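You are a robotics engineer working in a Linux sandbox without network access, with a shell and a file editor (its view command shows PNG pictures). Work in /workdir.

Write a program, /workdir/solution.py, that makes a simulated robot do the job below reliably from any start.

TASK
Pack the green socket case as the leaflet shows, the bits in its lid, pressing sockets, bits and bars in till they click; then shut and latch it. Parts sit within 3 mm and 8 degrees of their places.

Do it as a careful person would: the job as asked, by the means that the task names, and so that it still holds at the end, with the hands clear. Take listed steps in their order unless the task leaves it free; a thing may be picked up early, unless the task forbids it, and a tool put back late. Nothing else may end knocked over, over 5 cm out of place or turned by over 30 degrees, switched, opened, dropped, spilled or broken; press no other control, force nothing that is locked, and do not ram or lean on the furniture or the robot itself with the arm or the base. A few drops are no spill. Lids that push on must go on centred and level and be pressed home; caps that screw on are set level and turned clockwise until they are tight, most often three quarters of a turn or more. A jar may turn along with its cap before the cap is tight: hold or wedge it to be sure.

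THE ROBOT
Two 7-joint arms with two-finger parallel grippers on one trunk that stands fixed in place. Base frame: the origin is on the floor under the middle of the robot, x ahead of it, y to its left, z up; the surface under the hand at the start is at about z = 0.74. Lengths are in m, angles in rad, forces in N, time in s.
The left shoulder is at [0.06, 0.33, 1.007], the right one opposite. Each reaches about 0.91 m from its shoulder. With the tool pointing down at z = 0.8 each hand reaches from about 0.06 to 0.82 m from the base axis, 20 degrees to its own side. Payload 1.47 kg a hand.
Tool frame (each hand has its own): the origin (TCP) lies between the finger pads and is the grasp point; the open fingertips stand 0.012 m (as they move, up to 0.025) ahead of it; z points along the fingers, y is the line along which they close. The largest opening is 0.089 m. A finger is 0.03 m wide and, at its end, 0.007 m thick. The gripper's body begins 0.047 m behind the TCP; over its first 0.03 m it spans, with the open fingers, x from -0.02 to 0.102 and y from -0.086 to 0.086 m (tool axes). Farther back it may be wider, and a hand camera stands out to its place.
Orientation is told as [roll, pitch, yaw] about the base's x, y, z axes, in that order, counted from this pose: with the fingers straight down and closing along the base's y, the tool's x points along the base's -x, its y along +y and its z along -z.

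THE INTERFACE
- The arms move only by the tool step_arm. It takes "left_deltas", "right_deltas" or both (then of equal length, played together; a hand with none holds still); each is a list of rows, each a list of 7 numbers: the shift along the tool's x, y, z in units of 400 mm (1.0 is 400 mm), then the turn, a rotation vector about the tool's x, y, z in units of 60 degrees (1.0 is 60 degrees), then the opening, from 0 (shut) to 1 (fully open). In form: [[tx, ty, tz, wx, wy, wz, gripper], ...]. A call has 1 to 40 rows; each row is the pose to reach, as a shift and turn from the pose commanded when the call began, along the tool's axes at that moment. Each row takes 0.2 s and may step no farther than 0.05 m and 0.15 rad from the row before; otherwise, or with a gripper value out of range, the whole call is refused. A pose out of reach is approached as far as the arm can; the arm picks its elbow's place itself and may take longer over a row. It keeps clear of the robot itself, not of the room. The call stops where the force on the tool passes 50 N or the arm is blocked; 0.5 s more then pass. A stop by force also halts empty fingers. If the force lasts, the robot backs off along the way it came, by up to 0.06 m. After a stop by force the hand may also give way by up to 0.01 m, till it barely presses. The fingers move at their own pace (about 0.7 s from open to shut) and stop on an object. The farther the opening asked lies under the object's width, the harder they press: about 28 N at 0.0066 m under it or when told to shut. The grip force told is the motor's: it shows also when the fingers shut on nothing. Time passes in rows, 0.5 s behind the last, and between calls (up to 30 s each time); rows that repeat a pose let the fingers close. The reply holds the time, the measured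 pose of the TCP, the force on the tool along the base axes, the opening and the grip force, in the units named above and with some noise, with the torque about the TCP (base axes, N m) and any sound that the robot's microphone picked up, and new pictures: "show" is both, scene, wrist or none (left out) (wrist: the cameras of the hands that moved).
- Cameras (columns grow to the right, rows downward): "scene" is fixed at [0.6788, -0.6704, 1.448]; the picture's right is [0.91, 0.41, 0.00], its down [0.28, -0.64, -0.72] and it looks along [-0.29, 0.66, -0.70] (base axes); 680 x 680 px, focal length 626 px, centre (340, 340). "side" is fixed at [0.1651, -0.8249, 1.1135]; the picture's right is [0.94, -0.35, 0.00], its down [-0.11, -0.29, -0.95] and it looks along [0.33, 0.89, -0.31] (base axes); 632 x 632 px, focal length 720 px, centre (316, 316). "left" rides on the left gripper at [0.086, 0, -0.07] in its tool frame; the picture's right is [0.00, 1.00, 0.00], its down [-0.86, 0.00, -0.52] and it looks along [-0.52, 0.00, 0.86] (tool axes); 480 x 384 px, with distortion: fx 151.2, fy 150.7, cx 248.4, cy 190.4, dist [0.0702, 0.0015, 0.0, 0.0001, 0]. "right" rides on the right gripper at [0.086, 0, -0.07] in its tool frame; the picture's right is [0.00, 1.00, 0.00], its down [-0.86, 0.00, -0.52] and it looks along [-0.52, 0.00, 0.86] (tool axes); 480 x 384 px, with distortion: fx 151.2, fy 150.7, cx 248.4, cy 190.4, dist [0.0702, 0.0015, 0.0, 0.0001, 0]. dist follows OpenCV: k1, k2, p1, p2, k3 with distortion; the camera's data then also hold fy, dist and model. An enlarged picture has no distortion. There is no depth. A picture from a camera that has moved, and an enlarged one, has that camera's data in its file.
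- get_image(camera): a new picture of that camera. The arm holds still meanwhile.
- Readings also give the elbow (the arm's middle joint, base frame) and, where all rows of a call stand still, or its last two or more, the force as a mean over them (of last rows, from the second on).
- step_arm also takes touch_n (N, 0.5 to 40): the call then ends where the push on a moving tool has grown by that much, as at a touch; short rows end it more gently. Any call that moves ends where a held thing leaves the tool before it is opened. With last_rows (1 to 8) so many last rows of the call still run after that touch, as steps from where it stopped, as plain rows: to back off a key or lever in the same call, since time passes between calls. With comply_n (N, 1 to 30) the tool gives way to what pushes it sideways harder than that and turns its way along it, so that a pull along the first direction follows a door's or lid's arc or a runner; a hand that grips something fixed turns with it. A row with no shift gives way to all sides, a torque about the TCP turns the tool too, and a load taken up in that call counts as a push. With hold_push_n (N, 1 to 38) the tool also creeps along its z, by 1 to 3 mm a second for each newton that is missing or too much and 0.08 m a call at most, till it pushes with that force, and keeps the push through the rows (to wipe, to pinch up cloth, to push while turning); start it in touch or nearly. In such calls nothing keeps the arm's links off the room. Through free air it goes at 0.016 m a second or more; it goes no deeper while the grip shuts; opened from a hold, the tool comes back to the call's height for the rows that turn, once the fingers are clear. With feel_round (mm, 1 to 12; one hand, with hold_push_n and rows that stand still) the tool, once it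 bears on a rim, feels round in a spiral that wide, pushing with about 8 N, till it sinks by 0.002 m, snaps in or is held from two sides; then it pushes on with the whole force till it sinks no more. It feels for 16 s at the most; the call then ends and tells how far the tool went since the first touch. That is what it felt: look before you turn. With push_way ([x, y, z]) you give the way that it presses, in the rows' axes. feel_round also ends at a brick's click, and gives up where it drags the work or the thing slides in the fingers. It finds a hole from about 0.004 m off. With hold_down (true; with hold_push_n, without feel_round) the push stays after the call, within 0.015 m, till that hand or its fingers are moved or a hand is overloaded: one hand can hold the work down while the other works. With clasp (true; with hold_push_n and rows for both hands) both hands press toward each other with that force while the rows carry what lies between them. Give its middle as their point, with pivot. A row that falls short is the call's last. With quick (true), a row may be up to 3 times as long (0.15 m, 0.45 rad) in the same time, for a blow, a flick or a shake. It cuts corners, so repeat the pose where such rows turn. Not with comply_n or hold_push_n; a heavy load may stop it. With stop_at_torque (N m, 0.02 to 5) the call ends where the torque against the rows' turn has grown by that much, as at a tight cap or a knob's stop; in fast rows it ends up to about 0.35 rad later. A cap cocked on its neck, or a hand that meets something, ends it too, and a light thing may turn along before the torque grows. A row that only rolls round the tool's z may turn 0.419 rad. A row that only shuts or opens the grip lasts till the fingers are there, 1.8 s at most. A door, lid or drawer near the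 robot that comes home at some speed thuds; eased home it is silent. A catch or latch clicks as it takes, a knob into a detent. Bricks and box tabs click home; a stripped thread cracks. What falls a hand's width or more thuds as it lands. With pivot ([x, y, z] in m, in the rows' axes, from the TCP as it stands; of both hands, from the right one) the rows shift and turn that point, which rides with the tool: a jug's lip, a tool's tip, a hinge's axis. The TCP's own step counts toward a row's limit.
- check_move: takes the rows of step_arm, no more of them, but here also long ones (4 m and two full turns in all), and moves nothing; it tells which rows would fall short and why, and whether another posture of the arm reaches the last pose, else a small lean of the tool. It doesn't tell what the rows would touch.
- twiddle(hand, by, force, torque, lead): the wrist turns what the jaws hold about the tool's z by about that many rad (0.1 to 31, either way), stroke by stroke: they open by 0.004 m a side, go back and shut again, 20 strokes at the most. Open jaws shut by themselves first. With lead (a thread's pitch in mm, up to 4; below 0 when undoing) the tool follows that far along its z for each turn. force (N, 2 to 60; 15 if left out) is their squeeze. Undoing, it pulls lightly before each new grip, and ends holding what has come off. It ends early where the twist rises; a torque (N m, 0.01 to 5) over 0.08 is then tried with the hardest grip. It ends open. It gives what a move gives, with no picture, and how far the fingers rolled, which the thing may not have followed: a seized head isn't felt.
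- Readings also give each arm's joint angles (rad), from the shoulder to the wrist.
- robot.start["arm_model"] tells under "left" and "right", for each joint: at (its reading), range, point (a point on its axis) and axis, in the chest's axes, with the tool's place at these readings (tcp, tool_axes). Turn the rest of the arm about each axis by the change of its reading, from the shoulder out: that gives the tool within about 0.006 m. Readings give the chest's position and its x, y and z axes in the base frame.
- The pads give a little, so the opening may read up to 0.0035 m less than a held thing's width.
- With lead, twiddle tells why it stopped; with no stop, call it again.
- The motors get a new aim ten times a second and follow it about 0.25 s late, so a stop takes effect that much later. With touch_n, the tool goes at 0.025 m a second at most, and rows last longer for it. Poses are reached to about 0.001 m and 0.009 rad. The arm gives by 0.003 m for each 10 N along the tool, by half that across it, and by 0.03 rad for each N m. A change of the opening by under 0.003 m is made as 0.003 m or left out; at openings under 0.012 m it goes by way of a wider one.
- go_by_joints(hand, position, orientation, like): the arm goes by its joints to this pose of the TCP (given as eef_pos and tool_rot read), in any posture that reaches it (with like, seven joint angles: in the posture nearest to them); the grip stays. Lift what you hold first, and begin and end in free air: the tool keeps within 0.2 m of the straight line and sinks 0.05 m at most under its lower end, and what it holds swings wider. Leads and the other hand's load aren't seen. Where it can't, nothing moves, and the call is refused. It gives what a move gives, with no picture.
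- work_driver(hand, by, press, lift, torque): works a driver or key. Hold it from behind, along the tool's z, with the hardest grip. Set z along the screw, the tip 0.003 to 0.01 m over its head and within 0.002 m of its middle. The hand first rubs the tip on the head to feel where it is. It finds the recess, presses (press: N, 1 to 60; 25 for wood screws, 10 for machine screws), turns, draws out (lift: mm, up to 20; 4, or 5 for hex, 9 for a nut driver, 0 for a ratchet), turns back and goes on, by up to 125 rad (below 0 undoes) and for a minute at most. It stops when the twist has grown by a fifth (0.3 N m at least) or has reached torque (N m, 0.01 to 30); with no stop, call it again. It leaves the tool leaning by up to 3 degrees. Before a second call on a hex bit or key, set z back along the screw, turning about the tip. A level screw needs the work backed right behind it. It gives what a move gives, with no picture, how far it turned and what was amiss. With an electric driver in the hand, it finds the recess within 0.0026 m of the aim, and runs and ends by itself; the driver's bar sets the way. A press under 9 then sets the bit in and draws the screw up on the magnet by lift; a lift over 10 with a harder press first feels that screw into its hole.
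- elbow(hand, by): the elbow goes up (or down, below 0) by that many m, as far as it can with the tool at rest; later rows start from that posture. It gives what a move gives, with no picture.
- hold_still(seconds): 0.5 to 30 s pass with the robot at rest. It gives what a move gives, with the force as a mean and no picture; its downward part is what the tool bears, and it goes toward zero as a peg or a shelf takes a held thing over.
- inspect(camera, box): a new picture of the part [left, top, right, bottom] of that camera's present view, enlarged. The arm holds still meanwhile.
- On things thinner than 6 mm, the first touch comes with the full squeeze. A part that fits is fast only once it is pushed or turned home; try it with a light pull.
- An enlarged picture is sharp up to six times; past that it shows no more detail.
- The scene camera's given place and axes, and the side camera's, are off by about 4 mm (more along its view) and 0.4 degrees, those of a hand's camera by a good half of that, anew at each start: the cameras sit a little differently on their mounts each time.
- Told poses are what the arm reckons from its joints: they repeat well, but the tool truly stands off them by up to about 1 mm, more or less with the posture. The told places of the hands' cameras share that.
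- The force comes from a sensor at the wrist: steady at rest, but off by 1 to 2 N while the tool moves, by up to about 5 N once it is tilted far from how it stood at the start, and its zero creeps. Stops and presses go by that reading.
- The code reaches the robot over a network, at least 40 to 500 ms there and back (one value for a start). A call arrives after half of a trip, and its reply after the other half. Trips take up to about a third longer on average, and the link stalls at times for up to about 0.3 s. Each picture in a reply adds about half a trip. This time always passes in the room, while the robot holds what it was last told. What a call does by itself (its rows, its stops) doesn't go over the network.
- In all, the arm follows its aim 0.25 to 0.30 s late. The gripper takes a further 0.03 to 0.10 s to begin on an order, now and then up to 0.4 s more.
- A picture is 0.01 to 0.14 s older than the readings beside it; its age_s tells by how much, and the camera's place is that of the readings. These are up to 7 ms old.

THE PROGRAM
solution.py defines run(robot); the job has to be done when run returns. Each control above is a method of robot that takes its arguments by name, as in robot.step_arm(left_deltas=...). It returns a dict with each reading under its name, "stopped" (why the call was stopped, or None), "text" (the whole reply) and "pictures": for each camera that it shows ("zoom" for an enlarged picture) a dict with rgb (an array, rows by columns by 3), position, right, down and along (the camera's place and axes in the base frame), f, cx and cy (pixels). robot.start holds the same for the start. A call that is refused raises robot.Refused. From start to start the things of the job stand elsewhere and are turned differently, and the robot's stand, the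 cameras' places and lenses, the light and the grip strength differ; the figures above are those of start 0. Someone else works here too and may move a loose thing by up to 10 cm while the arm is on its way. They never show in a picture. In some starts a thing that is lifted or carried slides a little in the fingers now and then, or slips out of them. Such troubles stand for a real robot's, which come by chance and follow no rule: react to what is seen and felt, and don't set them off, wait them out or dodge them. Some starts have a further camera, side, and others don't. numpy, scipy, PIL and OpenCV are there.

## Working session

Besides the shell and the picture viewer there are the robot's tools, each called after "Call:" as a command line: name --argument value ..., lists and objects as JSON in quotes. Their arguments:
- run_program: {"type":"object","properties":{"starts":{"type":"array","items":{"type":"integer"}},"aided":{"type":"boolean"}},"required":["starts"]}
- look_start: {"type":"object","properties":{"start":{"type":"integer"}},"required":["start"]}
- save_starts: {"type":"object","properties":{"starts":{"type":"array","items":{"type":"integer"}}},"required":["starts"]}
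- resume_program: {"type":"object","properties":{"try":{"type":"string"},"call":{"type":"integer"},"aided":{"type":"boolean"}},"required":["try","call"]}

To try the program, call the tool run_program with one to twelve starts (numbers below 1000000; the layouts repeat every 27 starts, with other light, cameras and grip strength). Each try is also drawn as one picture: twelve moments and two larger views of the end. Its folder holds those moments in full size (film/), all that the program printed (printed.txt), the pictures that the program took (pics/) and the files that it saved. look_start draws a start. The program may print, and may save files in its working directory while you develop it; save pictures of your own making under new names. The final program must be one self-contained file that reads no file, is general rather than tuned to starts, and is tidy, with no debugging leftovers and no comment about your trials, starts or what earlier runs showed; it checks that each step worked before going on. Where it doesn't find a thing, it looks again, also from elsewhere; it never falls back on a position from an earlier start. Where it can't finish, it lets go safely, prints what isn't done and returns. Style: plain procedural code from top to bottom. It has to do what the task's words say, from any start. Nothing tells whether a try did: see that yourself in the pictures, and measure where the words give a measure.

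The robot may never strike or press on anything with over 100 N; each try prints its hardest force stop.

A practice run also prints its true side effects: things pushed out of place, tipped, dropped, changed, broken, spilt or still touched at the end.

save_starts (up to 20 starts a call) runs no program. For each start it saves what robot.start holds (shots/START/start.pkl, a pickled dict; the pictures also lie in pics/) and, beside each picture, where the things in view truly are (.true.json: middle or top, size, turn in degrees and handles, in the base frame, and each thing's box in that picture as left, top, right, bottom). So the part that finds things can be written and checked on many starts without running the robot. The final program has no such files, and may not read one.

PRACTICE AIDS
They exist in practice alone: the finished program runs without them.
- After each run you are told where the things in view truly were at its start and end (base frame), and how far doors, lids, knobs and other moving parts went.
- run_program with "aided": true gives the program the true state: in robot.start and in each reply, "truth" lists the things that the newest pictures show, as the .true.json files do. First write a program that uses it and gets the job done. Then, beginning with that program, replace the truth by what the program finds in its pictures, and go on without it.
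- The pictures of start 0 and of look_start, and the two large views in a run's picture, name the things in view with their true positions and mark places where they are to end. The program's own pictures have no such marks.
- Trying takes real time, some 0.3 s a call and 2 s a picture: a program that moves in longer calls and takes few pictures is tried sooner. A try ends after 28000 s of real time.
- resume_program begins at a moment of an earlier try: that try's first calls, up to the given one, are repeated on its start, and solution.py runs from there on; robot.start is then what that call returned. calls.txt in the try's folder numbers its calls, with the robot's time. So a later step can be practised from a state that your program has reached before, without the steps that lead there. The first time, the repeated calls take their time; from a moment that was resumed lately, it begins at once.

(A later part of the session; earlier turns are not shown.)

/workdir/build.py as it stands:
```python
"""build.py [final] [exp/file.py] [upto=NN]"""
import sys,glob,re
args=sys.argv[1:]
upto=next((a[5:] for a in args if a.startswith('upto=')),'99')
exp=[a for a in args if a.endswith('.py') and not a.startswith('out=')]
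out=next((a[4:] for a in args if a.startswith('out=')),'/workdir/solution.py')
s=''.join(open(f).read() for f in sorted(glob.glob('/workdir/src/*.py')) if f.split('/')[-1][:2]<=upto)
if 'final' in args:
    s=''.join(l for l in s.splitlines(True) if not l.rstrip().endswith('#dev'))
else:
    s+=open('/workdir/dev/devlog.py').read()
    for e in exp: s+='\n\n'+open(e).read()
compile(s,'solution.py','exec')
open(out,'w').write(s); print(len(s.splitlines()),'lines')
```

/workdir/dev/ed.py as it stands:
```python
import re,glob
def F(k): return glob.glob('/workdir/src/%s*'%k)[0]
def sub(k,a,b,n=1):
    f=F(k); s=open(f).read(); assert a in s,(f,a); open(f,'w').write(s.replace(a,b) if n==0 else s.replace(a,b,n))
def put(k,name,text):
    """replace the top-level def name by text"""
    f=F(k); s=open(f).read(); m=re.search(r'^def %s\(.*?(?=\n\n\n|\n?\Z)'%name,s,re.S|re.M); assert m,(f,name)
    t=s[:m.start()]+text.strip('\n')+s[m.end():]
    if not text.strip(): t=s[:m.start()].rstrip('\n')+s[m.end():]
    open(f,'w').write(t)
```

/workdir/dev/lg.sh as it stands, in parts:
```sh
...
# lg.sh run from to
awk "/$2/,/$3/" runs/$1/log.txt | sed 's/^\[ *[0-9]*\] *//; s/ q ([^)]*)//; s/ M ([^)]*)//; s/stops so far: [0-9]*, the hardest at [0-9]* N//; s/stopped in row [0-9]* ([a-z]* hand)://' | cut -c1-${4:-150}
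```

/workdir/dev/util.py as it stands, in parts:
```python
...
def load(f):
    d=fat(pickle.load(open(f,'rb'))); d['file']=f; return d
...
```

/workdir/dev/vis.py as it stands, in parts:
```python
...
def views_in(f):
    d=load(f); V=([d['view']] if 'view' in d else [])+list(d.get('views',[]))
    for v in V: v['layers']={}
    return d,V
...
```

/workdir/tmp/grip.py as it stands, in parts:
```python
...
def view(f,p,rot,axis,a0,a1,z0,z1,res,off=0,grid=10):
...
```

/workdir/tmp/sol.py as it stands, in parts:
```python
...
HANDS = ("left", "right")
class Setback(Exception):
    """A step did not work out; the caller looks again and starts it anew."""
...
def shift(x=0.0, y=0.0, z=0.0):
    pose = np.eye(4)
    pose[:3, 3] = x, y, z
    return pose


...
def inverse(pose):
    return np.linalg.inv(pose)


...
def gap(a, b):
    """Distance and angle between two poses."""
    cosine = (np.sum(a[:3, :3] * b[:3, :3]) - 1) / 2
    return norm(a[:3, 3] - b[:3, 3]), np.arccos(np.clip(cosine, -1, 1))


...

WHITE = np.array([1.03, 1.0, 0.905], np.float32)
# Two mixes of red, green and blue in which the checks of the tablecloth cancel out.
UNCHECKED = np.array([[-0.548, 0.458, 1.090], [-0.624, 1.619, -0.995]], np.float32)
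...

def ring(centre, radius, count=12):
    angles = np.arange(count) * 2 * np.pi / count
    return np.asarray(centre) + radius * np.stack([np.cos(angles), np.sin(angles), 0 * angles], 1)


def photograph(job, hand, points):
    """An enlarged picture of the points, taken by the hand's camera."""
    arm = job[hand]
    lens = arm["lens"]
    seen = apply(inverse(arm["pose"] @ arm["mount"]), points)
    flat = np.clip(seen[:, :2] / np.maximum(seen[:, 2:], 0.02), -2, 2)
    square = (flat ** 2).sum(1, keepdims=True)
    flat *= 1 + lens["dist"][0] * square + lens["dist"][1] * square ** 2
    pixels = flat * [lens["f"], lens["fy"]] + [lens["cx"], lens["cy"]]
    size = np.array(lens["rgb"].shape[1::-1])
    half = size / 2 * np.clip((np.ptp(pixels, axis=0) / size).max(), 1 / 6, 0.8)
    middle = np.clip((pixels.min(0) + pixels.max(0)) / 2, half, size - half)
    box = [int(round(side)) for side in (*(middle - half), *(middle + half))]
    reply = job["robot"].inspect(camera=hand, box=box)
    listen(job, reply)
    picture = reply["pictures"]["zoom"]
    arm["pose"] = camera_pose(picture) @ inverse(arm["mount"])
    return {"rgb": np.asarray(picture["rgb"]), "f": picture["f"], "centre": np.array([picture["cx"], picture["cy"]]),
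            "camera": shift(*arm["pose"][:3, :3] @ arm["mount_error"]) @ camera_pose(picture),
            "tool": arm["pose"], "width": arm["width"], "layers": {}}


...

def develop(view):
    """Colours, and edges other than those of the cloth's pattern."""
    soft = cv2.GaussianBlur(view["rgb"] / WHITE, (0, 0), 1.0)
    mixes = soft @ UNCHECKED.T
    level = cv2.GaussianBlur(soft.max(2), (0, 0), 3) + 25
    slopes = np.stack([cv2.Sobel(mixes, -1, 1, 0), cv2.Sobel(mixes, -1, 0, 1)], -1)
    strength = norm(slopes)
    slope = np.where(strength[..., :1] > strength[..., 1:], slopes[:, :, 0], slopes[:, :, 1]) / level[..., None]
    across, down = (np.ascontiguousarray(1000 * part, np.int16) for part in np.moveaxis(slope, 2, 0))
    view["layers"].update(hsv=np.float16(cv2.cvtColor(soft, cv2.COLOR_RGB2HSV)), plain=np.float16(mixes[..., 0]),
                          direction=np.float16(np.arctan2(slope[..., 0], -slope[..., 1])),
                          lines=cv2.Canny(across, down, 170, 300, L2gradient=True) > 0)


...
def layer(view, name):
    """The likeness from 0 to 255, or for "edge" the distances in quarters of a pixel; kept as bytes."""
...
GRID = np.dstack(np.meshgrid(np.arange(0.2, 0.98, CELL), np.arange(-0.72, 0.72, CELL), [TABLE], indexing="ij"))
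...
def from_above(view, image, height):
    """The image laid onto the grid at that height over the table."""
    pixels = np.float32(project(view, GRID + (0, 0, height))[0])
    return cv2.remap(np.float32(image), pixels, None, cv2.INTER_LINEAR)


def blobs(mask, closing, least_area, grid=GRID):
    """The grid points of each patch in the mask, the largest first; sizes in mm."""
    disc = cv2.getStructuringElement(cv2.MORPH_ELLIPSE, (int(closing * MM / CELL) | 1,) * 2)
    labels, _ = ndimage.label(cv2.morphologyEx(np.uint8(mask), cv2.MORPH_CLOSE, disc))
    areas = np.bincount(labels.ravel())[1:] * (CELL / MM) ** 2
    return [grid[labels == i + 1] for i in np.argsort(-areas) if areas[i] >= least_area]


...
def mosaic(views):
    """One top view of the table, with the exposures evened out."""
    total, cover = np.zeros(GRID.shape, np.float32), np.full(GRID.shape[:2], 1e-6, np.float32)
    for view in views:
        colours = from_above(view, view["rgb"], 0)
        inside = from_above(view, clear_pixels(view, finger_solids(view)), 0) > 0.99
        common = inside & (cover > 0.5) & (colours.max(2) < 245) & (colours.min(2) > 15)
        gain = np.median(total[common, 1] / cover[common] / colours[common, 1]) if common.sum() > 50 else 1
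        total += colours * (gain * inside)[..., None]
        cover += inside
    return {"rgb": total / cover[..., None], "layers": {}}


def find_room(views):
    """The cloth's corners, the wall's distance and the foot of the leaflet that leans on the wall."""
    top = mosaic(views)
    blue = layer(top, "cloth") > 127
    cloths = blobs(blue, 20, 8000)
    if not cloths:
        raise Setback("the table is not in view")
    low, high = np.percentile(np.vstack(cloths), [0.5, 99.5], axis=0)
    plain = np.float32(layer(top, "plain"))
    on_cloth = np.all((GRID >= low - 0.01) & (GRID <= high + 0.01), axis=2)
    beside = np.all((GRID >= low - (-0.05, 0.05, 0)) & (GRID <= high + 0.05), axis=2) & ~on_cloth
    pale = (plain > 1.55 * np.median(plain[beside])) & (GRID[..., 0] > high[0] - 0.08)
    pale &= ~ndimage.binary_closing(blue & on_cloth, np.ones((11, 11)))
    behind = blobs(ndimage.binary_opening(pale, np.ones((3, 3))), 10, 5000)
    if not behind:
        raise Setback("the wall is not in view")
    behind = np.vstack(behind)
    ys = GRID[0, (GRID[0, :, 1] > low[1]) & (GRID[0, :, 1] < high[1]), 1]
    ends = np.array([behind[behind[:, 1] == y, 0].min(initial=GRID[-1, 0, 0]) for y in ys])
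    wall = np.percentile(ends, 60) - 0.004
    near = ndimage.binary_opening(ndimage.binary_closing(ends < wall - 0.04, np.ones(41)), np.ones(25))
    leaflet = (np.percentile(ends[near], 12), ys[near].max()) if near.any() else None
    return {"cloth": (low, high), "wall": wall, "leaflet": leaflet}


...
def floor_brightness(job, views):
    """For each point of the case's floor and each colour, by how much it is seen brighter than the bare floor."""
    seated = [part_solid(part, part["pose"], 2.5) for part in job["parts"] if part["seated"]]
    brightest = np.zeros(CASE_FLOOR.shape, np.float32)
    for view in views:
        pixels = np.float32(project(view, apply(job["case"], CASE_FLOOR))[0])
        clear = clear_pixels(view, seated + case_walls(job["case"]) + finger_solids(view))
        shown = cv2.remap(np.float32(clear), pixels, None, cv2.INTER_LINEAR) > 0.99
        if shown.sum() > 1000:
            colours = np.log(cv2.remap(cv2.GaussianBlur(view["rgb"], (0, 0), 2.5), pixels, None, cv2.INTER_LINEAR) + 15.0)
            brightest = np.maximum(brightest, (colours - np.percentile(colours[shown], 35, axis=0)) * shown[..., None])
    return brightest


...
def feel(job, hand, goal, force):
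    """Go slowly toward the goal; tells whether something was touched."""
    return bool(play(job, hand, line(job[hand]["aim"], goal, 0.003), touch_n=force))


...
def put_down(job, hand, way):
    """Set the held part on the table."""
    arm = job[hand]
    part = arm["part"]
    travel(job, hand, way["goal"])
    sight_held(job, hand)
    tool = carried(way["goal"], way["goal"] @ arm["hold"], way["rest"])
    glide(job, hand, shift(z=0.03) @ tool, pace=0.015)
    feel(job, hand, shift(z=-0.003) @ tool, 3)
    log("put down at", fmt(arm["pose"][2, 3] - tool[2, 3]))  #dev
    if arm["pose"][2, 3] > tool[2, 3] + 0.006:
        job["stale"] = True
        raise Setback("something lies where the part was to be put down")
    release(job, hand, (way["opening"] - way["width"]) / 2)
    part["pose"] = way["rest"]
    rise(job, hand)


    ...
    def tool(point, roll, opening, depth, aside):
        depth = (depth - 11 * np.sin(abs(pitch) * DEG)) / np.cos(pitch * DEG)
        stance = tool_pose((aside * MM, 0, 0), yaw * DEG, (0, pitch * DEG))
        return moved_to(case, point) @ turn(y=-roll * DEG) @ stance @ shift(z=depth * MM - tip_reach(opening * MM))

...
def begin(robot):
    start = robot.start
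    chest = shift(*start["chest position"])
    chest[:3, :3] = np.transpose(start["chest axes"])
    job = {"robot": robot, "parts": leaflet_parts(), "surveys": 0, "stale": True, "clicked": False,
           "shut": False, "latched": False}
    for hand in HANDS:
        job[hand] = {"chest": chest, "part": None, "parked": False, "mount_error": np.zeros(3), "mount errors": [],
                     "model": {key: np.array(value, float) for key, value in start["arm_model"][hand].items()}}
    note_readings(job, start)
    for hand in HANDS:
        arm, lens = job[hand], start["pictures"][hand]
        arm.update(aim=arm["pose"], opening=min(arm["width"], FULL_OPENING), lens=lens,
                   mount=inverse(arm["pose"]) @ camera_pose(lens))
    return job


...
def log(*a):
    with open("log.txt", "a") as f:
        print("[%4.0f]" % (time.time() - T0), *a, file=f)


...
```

View /workdir/tmp/s1.png

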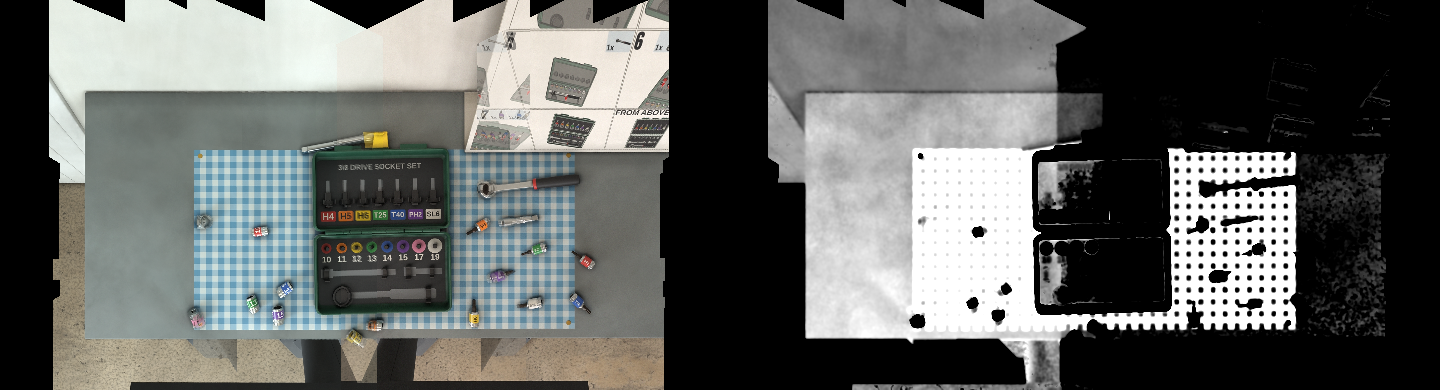

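```bash
cd /workdir && ls runs | sed 's/_start.*//' | sort | uniq -c | tail -12; ls shots | wc -l; cat > tmp/wb1.py <<'E'
import sys; sys.path.insert(0,'/workdir/dev')
from vis import *
R=[]
for run in sorted(glob.glob('/workdir/runs/027*')+glob.glob('/workdir/runs/024*')+glob.glob('/workdir/runs/019*')+glob.glob('/workdir/runs/026*')):
    fs=sorted(glob.glob(run+'/d*_survey.pkl'))
    if not fs: continue
    d,V=views_in(fs[0]); s=int(run.split('start')[1])
    top=mosaic(V[:24]); h,sa,v=np.float32(np.moveaxis(layer(top,'hsv'),2,0))
    P=np.vstack(blobs((abs(h-204)<14)&(sa>.36)&(v>40),24,8000)); low,high=np.percentile(P,[.5,99.5],axis=0)
    out=[]
    for hand,W in zip(HANDS,(V[:12],V[12:24])):
        t=mosaic(W)['rgb']; ok=(t.min(2)>15)
        x,y=GRID[...,0],GRID[...,1]
        cloth=ok&(x>low[0]+.01)&(x<high[0]-.01)&(y>low[1]+.01)&(y<high[1]-.01)
        table=ok&(x>low[0]+.02)&(x<high[0]-.02)&(((y>high[1]+.02)&(y<high[1]+.12))|((y<low[1]-.02)&(y>low[1]-.12)))
        wall=ok&(x>high[0]+.14)&(x<high[0]+.18)&(y>0)&(y<.3)
        r=lambda m: np.median(t[m]/t[m][:,1:2],axis=0)[[0,2]] if m.sum()>100 else np.array([np.nan]*2)
        px=np.vstack([cv2.resize(w['rgb'],None,fx=.125,fy=.125,interpolation=cv2.INTER_AREA).reshape(-1,3) for w in W]).astype(float)
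        px=px[(px.max(1)<245)&(px.min(1)>40)]; q=px/px[:,1:2]; grey=np.ptp(q,axis=1)<.25
        out.append(np.r_[r(table),r(wall),r(cloth&(sa>.25)&(abs(h-204)<14)),np.median(q[grey],axis=0)[[0,2]]])
    R.append(out); print(s,np.round((high-low)[:2],3),np.round(out[0],2),np.round(out[1],2),flush=True)
R=np.array(R).reshape(-1,8); print('mean',np.nanmean(R,0),'std',np.nanstd(R,0)*100); print('rel to table',np.nanstd(R/np.tile(R[:,:2],4),0)*100); print('rel to grey',np.nanstd(R/np.tile(R[:,6:],4),0)*100)
E
timeout 500 python3 tmp/wb1.py
```

```text
      3 016
      6 017
     12 018
      8 019
      1 020
      1 021
      1 022
      1 023
     10 024
      1 025
      3 026
     10 027
31
135 [0.32 0.28] [1.06 0.9  1.06 0.9   nan  nan 1.04 0.91] [1.01 0.9  1.04 0.9  0.76 1.07 1.01 0.91]
136 [0.28 0.22] [1.08 0.87 1.06 0.85  nan  nan 1.04 0.88] [1.02 0.88 1.04 0.87 0.74 1.07 1.01 0.89]
138 [0.34 0.75] [1.   0.92 1.01 0.95 0.78 1.06 1.   0.93] [1.02 0.91 1.03 0.92 0.75 1.09 1.02 0.91]
139 [0.34 0.75] [1.   0.95 1.02 0.95 0.82 1.08 1.01 0.96] [0.99 0.96 1.   1.   0.82 1.08 1.   0.96]
141 [0.33 0.75] [1.03 0.9  1.06 0.89 0.74 1.1  1.04 0.9 ] [1.08 0.89 1.1  0.88 0.76 1.09 1.07 0.91]
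145 [0.34 0.75] [1.03 0.91 1.05 0.93 0.75 1.09 1.03 0.92] [0.98 0.92 1.01 0.92 0.8  1.07 0.98 0.93]
146 [0.34 0.75] [1.   0.93 1.   0.94 0.8  1.07 1.01 0.93] [0.99 0.93 1.   0.97 0.8  1.07 1.   0.94]
153 [0.34 0.28] [1.   0.91 1.05 0.89 0.76 1.08 1.01 0.9 ] [1.06 0.9  1.12 0.86  nan  nan 1.07 0.9 ]
142 [0.22 0.24] [1.04 0.91 1.07 0.87 0.74 1.08 1.05 0.9 ] [1.1  0.9  1.09 0.89  nan  nan 1.08 0.91]
143 [0.24 0.17] [1.04 0.88 1.07 0.88 0.74 1.08 1.03 0.89] [1.06 0.86 1.07 0.86  nan  nan 1.04 0.87]
144 [0.34 0.75] [1.   0.94 1.03 0.93 0.79 1.08 1.01 0.94] [0.99 0.91 1.02 0.91 0.75 1.06 0.99 0.91]Traceback (most recent call last):
  File "/workdir/tmp/wb1.py", line 9, in <module>
    P=np.vstack(blobs((abs(h-204)<14)&(sa>.36)&(v>40),24,8000)); low,high=np.percentile(P,[.5,99.5],axis=0)
    return _nx.concatenate(arrs, 0, dtype=dtype, casting=casting)
           ~~~~~~~~~~~~~~~^^^^^^^^^^^^^^^^^^^^^^^^^^^^^^^^^^^^^^^
ValueError: need at least one array to concatenate
```

```bash
cd /workdir && ls runs/027_start179/pics | head -5; ls runs/024_start149/ | grep -v pkl | head; ls shots/3 shots/3/pics; cat > tmp/wb1.py <<'E'
import sys; sys.path.insert(0,'/workdir/dev')
from vis import *
def tint(ims,k=.125):
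    px=np.vstack([cv2.resize(w,None,fx=k,fy=k,interpolation=cv2.INTER_AREA).reshape(-1,3) for w in ims]).astype(float)
    px=px[(px.max(1)<245)&(px.min(1)>40)]; q=px/px[:,1:2]; w=np.array([1.03,1,.905])
    for lim in (.3,.15): w=np.median(q[np.ptp(q/w,axis=1)<lim],axis=0)
    return w
R=[]
for run in sorted(glob.glob('/workdir/runs/027*')+glob.glob('/workdir/runs/024*')+glob.glob('/workdir/runs/019*')+glob.glob('/workdir/runs/026*')):
    fs=sorted(glob.glob(run+'/d*_survey.pkl'))
    if not fs: continue
    d,V=views_in(fs[0]); s=int(run.split('start')[1]); out=[]
    for hand,W in zip(HANDS,(V[:12],V[12:24])):
        w=tint([v['rgb'] for v in W]); each=np.array([tint([v['rgb']]) for v in W])
        f=run+'/pics/000_%s.png'%hand
        w0=tint([cv2.imread(f)[...,::-1]],.25) if os.path.exists(f) else w*np.nan
        out.append(np.r_[w[[0,2]],w0[[0,2]],each.std(0)[[0,2]]])
        for v in W: v['rgb']=np.float32(v['rgb']/w*WHITE)
    try: r=find_room(V[:24]); t=(np.round((r['cloth'][1]-r['cloth'][0])[:2],2),round(r['wall']-r['cloth'][1][0],3),r['leaflet'] and np.round(r['leaflet'],2))
    except Setback as e: t=(e,)
    R.append(out); print(s,np.round(out[0],2),np.round(out[1],2),*t,flush=True)
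E
timeout 500 python3 tmp/wb1.py 2>&1 | grep -v Warn
```

```text
000_left.json
000_left.png
000_right.json
000_right.png
000_scene.json
calls.txt
film
film.png
log.txt
pics
printed.txt
solution.py
shots/3:
pics
start.pkl

shots/3/pics:
000_left.json
000_left.png
000_left.true.json
000_right.json
000_right.png
000_right.true.json
000_scene.json
000_scene.png
000_scene.true.json
000_side.json
000_side.png
000_side.true.json
Traceback (most recent call last):
  File "/workdir/tmp/wb1.py", line 16, in <module>
    w0=tint([cv2.imread(f)[...,::-1]],.25) if os.path.exists(f) else w*np.nan
                                              ^^
NameError: name 'os' is not defined. Did you mean: 'fs'? Or did you forget to import 'os'?
```

```bash
cd /workdir && sed -i '1s/import sys/import sys,os/' tmp/wb1.py && timeout 550 python3 tmp/wb1.py 2>&1 | grep -v -e Warn -e "return " -e "ret = "
```

```text
135 [1.04 0.9  1.06 0.9  0.03 0.02] [1.01 0.91 1.02 0.9  0.03 0.02] [0.35 0.76] 0.126 [ 0.68 -0.1 ]
136 [1.05 0.87 1.08 0.87 0.04 0.02] [1.01 0.88 1.04 0.88 0.04 0.03] [0.36 0.76] 0.126 [ 0.73 -0.1 ]
138 [1.01 0.92 1.02 0.92 0.05 0.04] [1.02 0.91 1.04 0.91 0.04 0.04] [0.36 0.76] 0.126 [ 0.74 -0.05]
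139 [1.01 0.95 1.02 0.96 0.06 0.05] [1.01 0.96 1.   0.97 0.04 0.03] [0.36 0.76] 0.12 [ 0.73 -0.16]
141 [1.04 0.9  1.06 0.91 0.06 0.04] [1.08 0.89 1.09 0.89 0.04 0.03] [0.35 0.76] 0.122 [ 0.73 -0.26]
145 [1.03 0.91 1.05 0.92 0.05 0.04] [0.99 0.92 0.99 0.94 0.06 0.05] [0.35 0.76] 0.122 [ 0.73 -0.1 ]
146 [1.01 0.92 1.04 0.93 0.05 0.04] [1.   0.93 1.02 0.93 0.04 0.04] [0.35 0.76] 0.126 [ 0.73 -0.23]
153 [1.01 0.9  1.03 0.91 0.05 0.04] [1.09 0.87 1.1  0.87 0.05 0.03] [0.35 0.76] 0.128 [ 0.68 -0.22]
142 [1.06 0.9  1.05 0.91 0.03 0.02] [1.09 0.9  1.08 0.9  0.03 0.02] [0.35 0.76] 0.12 [ 0.68 -0.26]
143 [1.04 0.88 1.06 0.89 0.04 0.02] [1.05 0.86 1.06 0.86 0.04 0.02] [0.35 0.76] 0.12 [ 0.68 -0.22]
144 [1.01 0.93 1.03 0.94 0.04 0.04] [1.   0.91 1.01 0.92 0.05 0.04] [0.35 0.76] 0.12 [ 0.73 -0.16]
147 [1.05 0.86 1.07 0.87 0.03 0.02] [1.06 0.88 1.07 0.88 0.03 0.02] [0.36 0.76] 0.122 [ 0.63 -0.1 ]
148 [0.98 0.96 1.01 0.97 0.05 0.04] [1.02 0.95 1.03 0.96 0.02 0.01] [0.36 0.76] 0.12 [ 0.68 -0.23]
149 [0.96 0.98 0.98 0.98 0.05 0.05] [1.01 0.95 1.03 0.95 0.05 0.04] [0.36 0.76] 0.124 [ 0.73 -0.1 ]
150 [1.02 0.94 1.04 0.94 0.03 0.02] [1.03 0.91 1.05 0.9  0.04 0.04] [0.35 0.76] 0.122 [ 0.68 -0.04]
151 [1.04 0.91 1.05 0.92 0.03 0.02] [1.03 0.92 1.04 0.92 0.02 0.02] [0.36 0.76] 0.118 [ 0.68 -0.22]
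152 [1.04 0.9  1.06 0.91 0.04 0.03] [1.04 0.9  1.06 0.9  0.02 0.02] [0.36 0.76] 0.12 [ 0.67 -0.21]
154 [1.03 0.91 1.05 0.91 0.03 0.02] [1.03 0.9  1.04 0.89 0.03 0.02] [0.36 0.76] 0.118 [ 0.68 -0.21]
155 [1.04 0.89 1.07 0.89 0.03 0.02] [1.09 0.86 1.12 0.86 0.04 0.03] [0.36 0.75] 0.12 [ 0.72 -0.16]
156 [1.04 0.88 1.07 0.88 0.03 0.02] [1.02 0.88 1.05 0.88 0.04 0.03] [0.36 0.76] 0.118 [ 0.68 -0.1 ]
157 [1.03 0.91 1.04 0.92 0.05 0.04] [1.04 0.93 1.04 0.94 0.02 0.02] [0.35 0.76] 0.12 [ 0.67 -0.24]
158 [1.03 0.9  1.06 0.9  0.05 0.04] [1.04 0.87 1.05 0.88 0.04 0.02] [0.35 0.76] 0.12 [ 0.74 -0.23]
159 [1.01 0.9  1.02 0.92 0.05 0.04] [1.02 0.91 1.02 0.92 0.02 0.02] [0.36 0.76] 0.12 [ 0.63 -0.26]
160 [1.04 0.87 1.08 0.87 0.04 0.03] [1.08 0.85 1.09 0.86 0.02 0.02] the wall is not in view
161 [1.03 0.9  1.06 0.9  0.06 0.05] [1.04 0.89 1.08 0.88 0.05 0.04] [0.36 0.76] 0.12 [ 0.78 -0.16]
164 [0.98 0.92 1.01 0.92 0.04 0.04] [1.01 0.89 1.02 0.9  0.04 0.04] [0.35 0.76] 0.12 [ 0.68 -0.04]
167 [1.09 0.9  1.12 0.9  0.03 0.02] [1.06 0.9  1.07 0.9  0.02 0.02] [0.36 0.76] 0.122 [ 0.63 -0.16]
169 [1.11 0.85 1.11 0.86 0.04 0.03] [1.07 0.9  1.06 0.9  0.03 0.02] [0.35 0.76] 0.12 [ 0.68 -0.29]
171 [1.04 0.87 1.04 0.87 0.04 0.04] [1.06 0.86 1.07 0.87 0.04 0.03] [0.36 0.76] 0.12 [ 0.74 -0.16]
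179 [0.93 0.97 0.95 0.98 0.04 0.03] [1.02 0.95 1.02 0.96 0.02 0.01] [0.35 0.76] 0.12 [ 0.68 -0.22]
182 [1.   0.95 1.01 0.96 0.06 0.05] [1.03 0.95 1.02 0.96 0.04 0.03] [0.35 0.76] 0.124 [ 0.73 -0.16]
```

```bash
cd /workdir && cat > tmp/e1.py <<'E'
import sys; sys.path.insert(0,'/workdir/dev')
from ed import *
sub('30','WHITE = np.array([1.03, 1.0, 0.905], np.float32)\n','')
sub('30','def ring(centre','''def colour_cast(picture):
    """How the camera shows grey things, as red, green and blue relative to green."""
    colours = np.float32(cv2.blur(np.asarray(picture["rgb"]), (4, 4))[::4, ::4]).reshape(-1, 3)
    colours = colours[(colours.max(1) < 245) & (colours.min(1) > 30)]
    shares, cast = colours / colours[:, 1:2], np.ones(3, np.float32)
    for tinted in (0.4, 0.25, 0.15):
        cast = np.median([cast, *shares[np.ptp(shares / cast, axis=1) < tinted]], axis=0)
    return cast


def ring(centre''')
sub('30','"tool": arm["pose"], "width": arm["width"], "layers": {}}','"tool": arm["pose"], "width": arm["width"], "cast": arm["cast"], "layers": {}}')
sub('30','view["rgb"] / WHITE','view["rgb"] / view["cast"]')
sub('45','colours = from_above(view, view["rgb"], 0)','colours = from_above(view, view["rgb"] / view["cast"], 0)')
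sub('45','(colours.max(2) < 245) & (colours.min(2) > 15)','(colours[..., 1] < 230) & (colours[..., 1] > 15)')
sub('45','return {"rgb": total / cover[..., None], "layers": {}}','return {"rgb": total / cover[..., None], "cast": 1, "layers": {}}')
sub('45','cv2.GaussianBlur(view["rgb"], (0, 0), 2.5), pixels, None, cv2.INTER_LINEAR) + 15.0)','soft, pixels, None, cv2.INTER_LINEAR) + 15)')
sub('45','            colours = np.log(','            soft = cv2.GaussianBlur(view["rgb"] / view["cast"], (0, 0), 2.5)\n            colours = np.log(')
sub('90','lens=lens,\n','lens=lens, cast=colour_cast(lens),\n')
E
python3 tmp/e1.py; tail -n +60 dev/vis.py; cat >> dev/vis.py <<'E'

import os
_casts={}
def casts(run):
    if run not in _casts:
        f=[run+'/pics/000_%s.png'%h for h in HANDS]
        _casts[run]=[colour_cast({'rgb':np.ascontiguousarray(cv2.imread(x)[...,::-1])}) if os.path.exists(x) else np.float32([1.04,1,.91]) for x in f]
    return _casts[run]
_views_in=views_in
def views_in(f):
    d,V=_views_in(f); run=os.path.dirname(f)
    if V and 'cast' not in V[0]:
        j=pickle.load(open(sorted(glob.glob(run+'/k*.pkl'))[0],'rb'))
        for v in V:
            M=inverse(v['tool'])@v['camera']
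            v['cast']=casts(run)[int(np.argmin([gap(M,j[h]['mount'])[1] for h in HANDS]))]
            if len(V)>=24 and V.index(v) if False else False: pass
        if len(V)>=24:
            for i,v in enumerate(V[:24]): v['cast']=casts(run)[i//12]
    return d,V
E
cat > tmp/room2.py <<'E'
import sys; sys.path.insert(0,'/workdir/dev')
from vis import *
O=[]
for run in ['/workdir/runs/027_start160','/workdir/runs/024_start149']:
    j=pickle.load(open(sorted(glob.glob(run+'/k*.pkl'))[0],'rb')); print(gap(j['left']['mount'],j['right']['mount']),j['left']['lens']['f'],j['right']['lens']['f'])
    d,V=views_in(sorted(glob.glob(run+'/d*_survey.pkl'))[0]); print(casts(run))
    top=mosaic(V[:24]); im=np.uint8(np.clip(top['rgb']*.7,0,255)); m=np.uint8(np.clip(np.float32(layer(top,'plain'))*.7,0,255))
    O.append(np.hstack([im[::-1,::-1],np.dstack([m]*3)[::-1,::-1]]))
    try: print(find_room(V[:24]))
    except Setback as e: print(e)
cv2.imwrite('/workdir/tmp/s1.png',np.vstack(O)[...,::-1])
E
timeout 100 python3 tmp/room2.py
```

```text
def true_case(s):
    T=truth(s); return true_pose(T['green socket case'] if isinstance(T,dict) else [x for x in T if 'case' in x['name']][0])
(np.float64(0.0017465250173423904), np.float64(0.001610865251644314)) 151.2 151.2
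[array([1.08, 1.  , 0.87], dtype=float32), array([1.09, 1.  , 0.86], dtype=float32)]
{'cloth': (array([ 0.32, -0.28,  0.74]), array([0.96, 0.48, 0.74])), 'wall': np.float64(0.8800000000000006), 'leaflet': None}
(np.float64(0.0014987440916408759), np.float64(0.0017363817790028583)) 151.2 151.2
[array([0.98, 1.  , 0.98], dtype=float32), array([1.03, 1.  , 0.95], dtype=float32)]
{'cloth': (array([ 0.37, -0.33,  0.74]), array([0.73, 0.43, 0.74])), 'wall': np.float64(0.8520000000000005), 'leaflet': (np.float64(0.7280000000000004), np.float64(-0.09999999999999942))}
```

View /workdir/tmp/s1.png

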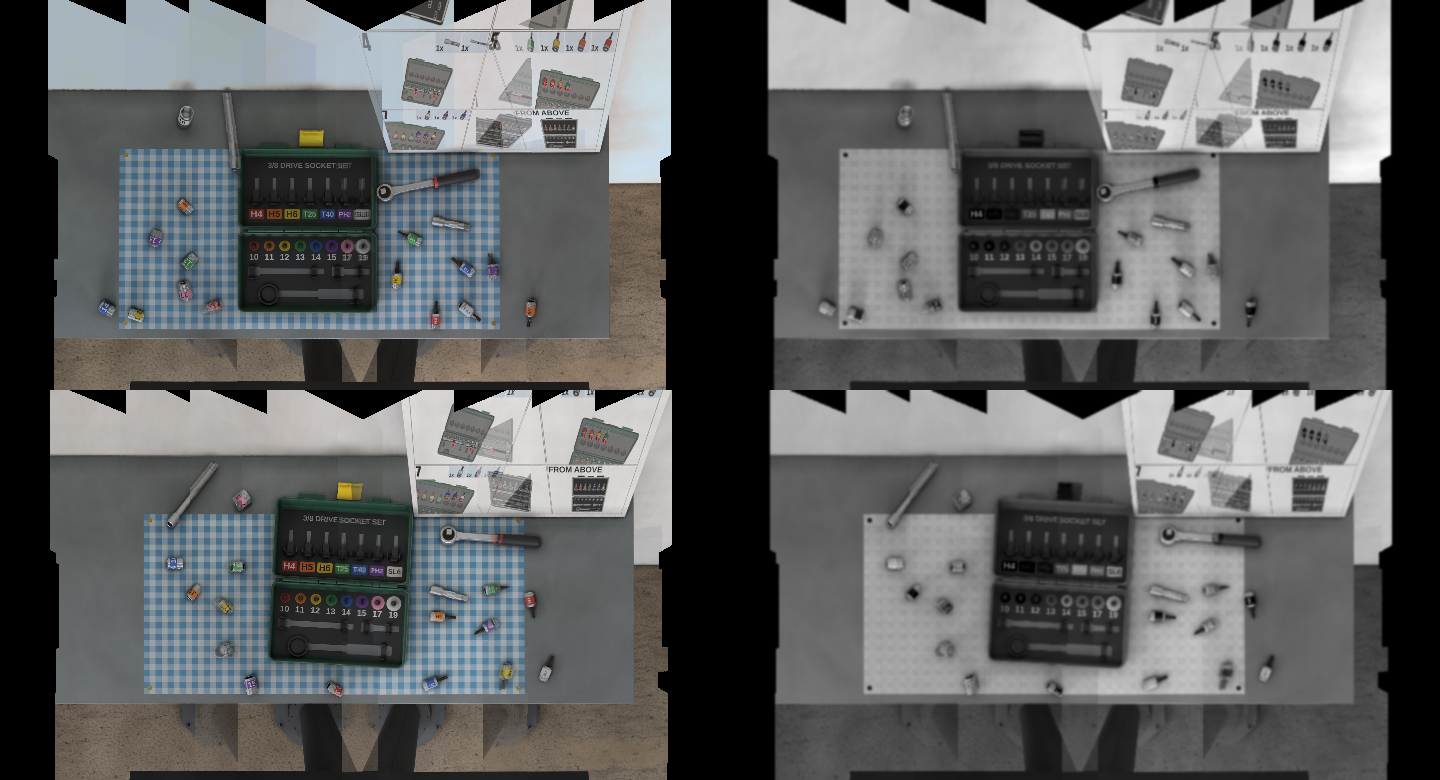

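```bash
cd /workdir && cat > tmp/e2.py <<'E'
import sys; sys.path.insert(0,'/workdir/dev')
from ed import *
sub('30','def develop(view):','''def balanced(view):
    """The view's colours without the camera's cast; overexposed parts stay white."""
    return np.float32(np.minimum(view["rgb"] / view["cast"], 255 / view["cast"].max()))


def develop(view):''')
sub('30','view["rgb"] / view["cast"], (0, 0), 1.0','balanced(view), (0, 0), 1.0')
sub('45','view["rgb"] / view["cast"]','balanced(view)',0)
sub('45','(colours[..., 1] < 230) & (colours[..., 1] > 15)','(colours.max(2) < 220) & (colours.min(2) > 15)')
sub('45','''    return {"rgb": total / cover[..., None], "cast": 1, "layers": {}}''','''    total /= cover[..., None]
    return {"rgb": total * 255 / total.max(), "cast": np.ones(3), "layers": {}}''')
sub('45','''    blue = layer(top, "cloth") > 127
''','''    saturation = np.float32(layer(top, "hsv")[..., 1])
    blue = (layer(top, "cloth") > 127) & (ndimage.white_tophat(saturation, 15) > 0.08)
''')
sub('70','''    feel(job, hand, shift(z=-0.003) @ tool, 3)
''','''    touched = feel(job, hand, shift(z=-0.005) @ tool, 3)
''')
sub('70','''    if arm["pose"][2, 3] > tool[2, 3] + 0.006:
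        job["stale"] = True
        raise Setback("something lies where the part was to be put down")''','''    if not touched or arm["pose"][2, 3] > tool[2, 3] + 0.006:
        job["stale"] = True
        raise Setback("there is no bare table where the part was to be put down")''')
E
python3 tmp/e2.py; grep -h "put down at" runs/02[47]*/log.txt | sed 's/.*(//; s/)//' | sort -n | awk '{a[NR]=$1} END{print NR,a[1],a[2],a[3],a[4],a[5],a[int(NR/2)],a[NR-4],a[NR-3],a[NR-2],a[NR-1],a[NR]}'
cat > tmp/room3.py <<'E'
import sys; sys.path.insert(0,'/workdir/dev')
from vis import *
for run in sorted(glob.glob('/workdir/runs/02[467]*')+glob.glob('/workdir/runs/019*')):
    o=[]
    for f in sorted(glob.glob(run+'/d*_survey.pkl'))[:3]:
        d,V=views_in(f)
        try: r=find_room(V[:24]); o.append('%.2f %.2f w%.3f %s'%(*(r['cloth'][1]-r['cloth'][0])[:2],r['wall']-r['cloth'][1][0],r['leaflet'] and '%.3f %.2f'%(r['leaflet'][0]-r['cloth'][1][0],r['leaflet'][1])))
        except Setback as e: o.append(str(e))
    print(run[-3:],' | '.join(o),flush=True)
E
timeout 500 python3 tmp/room3.py
```

```text
208 -3.9 -3.6 -3.6 -3.6 -3.4 -0.4 1.1 1.2 1.7 2.5 8.3
135 0.36 0.76 w0.124 0.004 -0.10
136 0.36 0.76 w0.128 0.002 -0.10 | 0.35 0.76 w0.246 0.004 0.39 | 0.36 0.76 w0.244 0.128 0.39
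138 0.36 0.76 w0.124 0.006 -0.06
139 0.35 0.76 w0.120 0.000 -0.17 | 0.36 0.76 w0.120 -0.002 -0.17 | 0.36 0.76 w0.120 0.000 -0.16
141 0.35 0.76 w0.124 0.002 -0.27 | 0.35 0.76 w0.122 0.002 -0.26
145 0.35 0.76 w0.122 0.002 -0.10 | 0.35 0.76 w0.124 0.000 -0.11
146 0.36 0.76 w0.128 0.004 -0.23 | 0.36 0.76 w0.124 0.002 -0.24 | 0.36 0.76 w0.132 0.002 -0.22
153 0.35 0.76 w0.128 0.005 -0.22
142 0.35 0.76 w0.120 0.004 -0.26 | 0.35 0.76 w0.120 0.004 -0.26 | 0.35 0.76 w0.124 0.008 -0.27
143 0.36 0.76 w0.118 0.004 -0.22 | 0.36 0.76 w0.118 0.002 -0.24 | 0.35 0.76 w0.120 0.008 -0.21
144 0.35 0.76 w0.120 0.002 -0.16 | 0.36 0.76 w0.120 0.002 -0.16 | 0.35 0.76 w0.120 0.004 -0.16
147 0.36 0.76 w0.122 0.000 -0.10 | 0.36 0.76 w0.122 -0.003 -0.11 | 0.36 0.76 w0.122 0.000 -0.09
148 0.36 0.76 w0.120 0.000 -0.23 | 0.36 0.76 w0.122 0.000 -0.24 | 0.36 0.76 w0.124 0.000 -0.22
149 0.36 0.76 w0.122 0.000 -0.10 | 0.36 0.76 w0.124 0.000 -0.11 | 0.36 0.76 w0.126 0.000 -0.09
150 0.35 0.76 w0.122 0.004 -0.04 | 0.35 0.76 w0.128 -0.002 -0.05
151 0.36 0.76 w0.118 0.000 -0.22
152 0.36 0.76 w0.120 -0.004 -0.21 | 0.36 0.76 w0.120 -0.004 -0.22 | 0.36 0.76 w0.120 -0.004 -0.21
154 0.36 0.76 w0.118 0.000 -0.21 | 0.36 0.76 w0.118 -0.004 -0.21 | 0.36 0.76 w0.118 0.000 -0.21
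155 0.36 0.75 w0.120 -0.004 -0.16 | 0.36 0.76 w0.120 -0.004 -0.17
156 0.36 0.76 w0.118 0.004 -0.10 | 0.36 0.76 w0.120 0.000 -0.11 | 0.36 0.76 w0.122 0.006 -0.09
157 0.35 0.76 w0.120 -0.002 -0.24 | 0.35 0.76 w0.122 -0.002 -0.24 | 0.35 0.76 w0.122 0.000 -0.26
158 0.35 0.76 w0.120 0.010 -0.23 | 0.35 0.76 w0.127 0.008 -0.27 | 0.35 0.76 w0.120 0.010 -0.21
159 0.36 0.76 w0.120 -0.002 -0.26 | 0.36 0.76 w0.120 -0.006 -0.24 | 0.36 0.76 w0.120 -0.004 -0.27
160 0.36 0.76 w0.120 0.000 -0.04 | 0.36 0.76 w0.120 0.002 -0.05 | 0.36 0.76 w0.120 -0.002 -0.03
161 0.36 0.76 w0.120 -0.002 -0.16 | 0.36 0.76 w0.120 -0.002 -0.16 | 0.36 0.76 w0.124 -0.002 -0.16
164 0.35 0.76 w0.118 0.006 -0.04 | 0.35 0.76 w0.120 0.006 -0.05 | 0.35 0.76 w0.120 0.010 -0.03
167 0.36 0.76 w0.122 0.002 -0.16 | 0.36 0.76 w0.120 0.002 -0.17 | 0.36 0.76 w0.122 0.004 -0.15
169 0.35 0.76 w0.120 0.006 -0.29
171 0.35 0.76 w0.120 0.030 -0.17 | 0.36 0.76 w0.118 0.032 -0.17
179 0.35 0.76 w0.120 0.002 -0.22 | 0.35 0.76 w0.120 0.004 -0.24 | 0.35 0.76 w0.120 0.000 -0.21
182 0.35 0.76 w0.124 0.002 -0.16 | 0.35 0.76 w0.124 -0.002 -0.17
```

```bash
cd /workdir && grep -B3 -E "put down at \((-[2-9]|8)" runs/02[47]*/log.txt | grep -v "^--" | sed 's/runs.02._start//; s/.log.txt.\[ *[0-9]*\]//; s/ q ([^)]*)//; s/ M ([^)]*)//; s/stops so far.*N//' | cut -c1-150 | grep -E "put down|touch_n|held" | head -60
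cat > tmp/room2.py <<'E'
import sys; sys.path.insert(0,'/workdir/dev')
from vis import *
O=[]
for run,i in [('/workdir/runs/019_start136',1),('/workdir/runs/027_start171',0)]:
    d,V=views_in(sorted(glob.glob(run+'/d*_survey.pkl'))[i])
    top=mosaic(V[:24]); im=np.uint8(np.clip(top['rgb'],0,255)); m=np.uint8(np.clip(np.float32(layer(top,'plain')),0,255))
    O.append(np.hstack([im[::-1,::-1],np.dstack([m]*3)[::-1,::-1]]))
cv2.imwrite('/workdir/tmp/s1.png',np.vstack(O)[...,::-1])
E
timeout 100 python3 tmp/room2.py
```

```text
143 held 14 mm socket (-4.0 -0.0 3.1) 0.2 deg 0.65
143    #317 t420 l n12 (537.3 175.3 773.6) (136 -0 20) err (0.3 0.3 -0.6) F (0.6 0.4 0.2) w 19.9/0.0 g28 {'touch_n': 3} 
143 put down at (-3.6)
147 held 12 mm socket (-0.1 0.0 6.1) 11.4 deg 0.67
147    #220 t290 r n12 (406.8 286.1 773.9) (-51 -0 44) err (0.5 -0.3 0.4) F (-1.9 0.8 1.6) w 18.0/0.0 g28 {'touch_n': 3} 
147 put down at (-2.6)
149 held 11 mm socket (-3.0 0.1 2.8) 2.0 deg 0.70
149    #147 t165 l n12 (526.3 332.0 768.3) (-72 0 57) err (-0.3 0.7 -0.1) F (2.5 -1.9 -2.6) w 17.3/0.0 g28 {'touch_n': 3} 
149 put down at (-3.1)
149 held red bit (-4.3 -0.0 1.7) 4.8 deg 0.77
149    #710 t877 r n12 (607.2 246.4 771.9) (-139 -0 25) err (-0.5 -0.2 -0.1) F (-0.7 -0.2 0.4) w 17.3/0.0 g28 {'touch_n': 3} 
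149 put down at (-3.1)
152 held long bar (-1.8 0.0 3.8) 3.7 deg 0.61
152    #1582 t2066 l n12 (545.5 154.9 772.2) (161 11 18) err (0.2 -1.3 0.5) F (0.4 0.0 0.4) w 12.1/0.0 g28 {'touch_n': 3} stops so far: 1
152 put down at (-2.5)
154 held 14 mm socket (-3.4 0.0 3.8) 1.1 deg 0.69
154    #719 t1101 l n12 (518.4 270.3 771.0) (50 0 1) err (0.1 0.3 -0.4) F (-0.6 1.0 -0.2) w 20.0/0.0 g28 {'touch_n': 3} 
154 put down at (-3.4)
154 held 14 mm socket (0.1 0.1 -0.2) 0.7 deg 0.71
154    #796 t1215 l n12 (487.3 -189.7 784.3) (89 -0 14) err (-0.8 -0.9 0.7) F (-0.8 0.5 0.6) w 20.0/0.0 g28 {'touch_n': 3} 
154 put down at (-2.3)
154 held 14 mm socket (0.1 0.0 -0.2) 0.2 deg 0.74
154    #838 t1272 l n12 (488.0 -188.1 784.6) (89 0 18) err (-0.0 -0.3 0.4) F (-0.6 0.3 -0.3) w 20.0/0.0 g28 {'touch_n': 3} 
154 put down at (-2.6)
154 held 14 mm socket (-0.1 0.2 0.2) 0.6 deg 0.74
154    #945 t1414 l n12 (489.8 -187.3 786.0) (89 -0 16) err (1.8 0.9 -0.6) F (-0.6 0.0 -0.2) w 20.0/0.0 g28 {'touch_n': 3} 
154 put down at (-3.6)
154 held 14 mm socket (-0.1 -0.0 0.1) 0.6 deg 0.72
154    #1002 t1490 l n12 (488.6 -187.1 782.6) (89 1 15) err (0.1 0.3 0.1) F (-0.8 -0.3 0.0) w 19.6/0.0 g27 {'touch_n': 3} 
154 put down at (-2.9)
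154 held 14 mm socket (0.2 -0.0 -0.4) 0.4 deg 0.75
154    #2161 t3304 l n12 (472.0 -224.3 786.1) (89 -0 7) err (0.2 -0.5 -0.4) F (0.6 1.0 0.7) w 20.0/0.0 g28 {'touch_n': 3} 
154 put down at (-3.4)
154 held 14 mm socket (-0.1 -0.0 0.0) 0.1 deg 0.73
154    #2227 t3393 l n12 (472.4 -220.7 782.0) (89 -0 12) err (0.3 0.4 -0.6) F (0.8 1.3 1.4) w 20.0/0.0 g28 {'touch_n': 3} 
154 put down at (-3.6)
154 held 14 mm socket (-0.0 0.0 -0.1) 0.4 deg 0.69
154    #2319 t3521 l n12 (472.6 -221.6 783.9) (89 0 15) err (0.5 -0.5 0.2) F (0.3 1.1 0.5) w 19.6/0.0 g28 {'touch_n': 3} 
154 put down at (-2.8)
154 held 14 mm socket (-0.4 0.1 -0.1) 1.8 deg 0.73
154    #2606 t3920 l n12 (470.9 -220.6 785.6) (89 -0 11) err (-1.4 0.3 0.7) F (0.3 1.6 0.4) w 19.6/0.0 g28 {'touch_n': 3} 
154 put down at (-2.3)
154 held 14 mm socket (-0.4 0.0 0.0) 1.3 deg 0.73
154    #2705 t4057 l n12 (471.9 -221.5 784.4) (89 0 13) err (-0.2 0.2 -0.1) F (0.4 1.0 0.5) w 19.6/0.0 g28 {'touch_n': 3} 
154 put down at (-3.1)
158 held 14 mm socket (-6.6 -0.4 6.3) 3.1 deg 0.53
158    #367 t499 l n12 (476.9 190.5 775.4) (-144 0 3) err (0.3 0.0 0.4) F (0.0 -1.3 0.1) w 18.7/0.0 g28 {'touch_n': 3} 
158 put down at (-2.6)
161 held 19 mm socket (-3.4 0.0 3.7) 2.2 deg 0.67
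161    #510 t826 l n12 (725.6 209.7 783.2) (150 -0 24) err (-0.0 0.3 -0.9) F (-1.1 -0.3 0.8) w 26.0/0.0 g28 {'touch_n': 3} 
161 put down at (-3.9)
167 held 10 mm socket (0.1 -0.1 0.0) 0.2 deg 0.72
167    #55 t100 r n12 (399.7 188.3 776.5) (-70 0 55) err (0.0 0.6 11.3) F (0.6 0.5 0.3) w 16.8/0.0 g28 {'touch_n': 3} stopped in row 11 (right hand): 
167 put down at (8.3)
167 held 14 mm socket (-4.9 -0.0 4.9) 3.0 deg 0.67
167    #475 t781 l n12 (508.0 208.1 772.5) (179 0 3) err (0.1 0.2 0.1) F (0.4 -0.7 -0.5) w 20.0/0.0 g28 {'touch_n': 3} 
167 put down at (-2.9)
169 held 15 mm socket (-1.8 0.0 3.1) 0.4 deg 0.72
169    #331 t571 r n12 (428.9 101.2 769.1) (-28 0 55) err (0.0 0.2 0.8) F (-0.8 -0.2 0.1) w 21.7/0.0 g28 {'touch_n': 3} 
169 put down at (-2.2)
```

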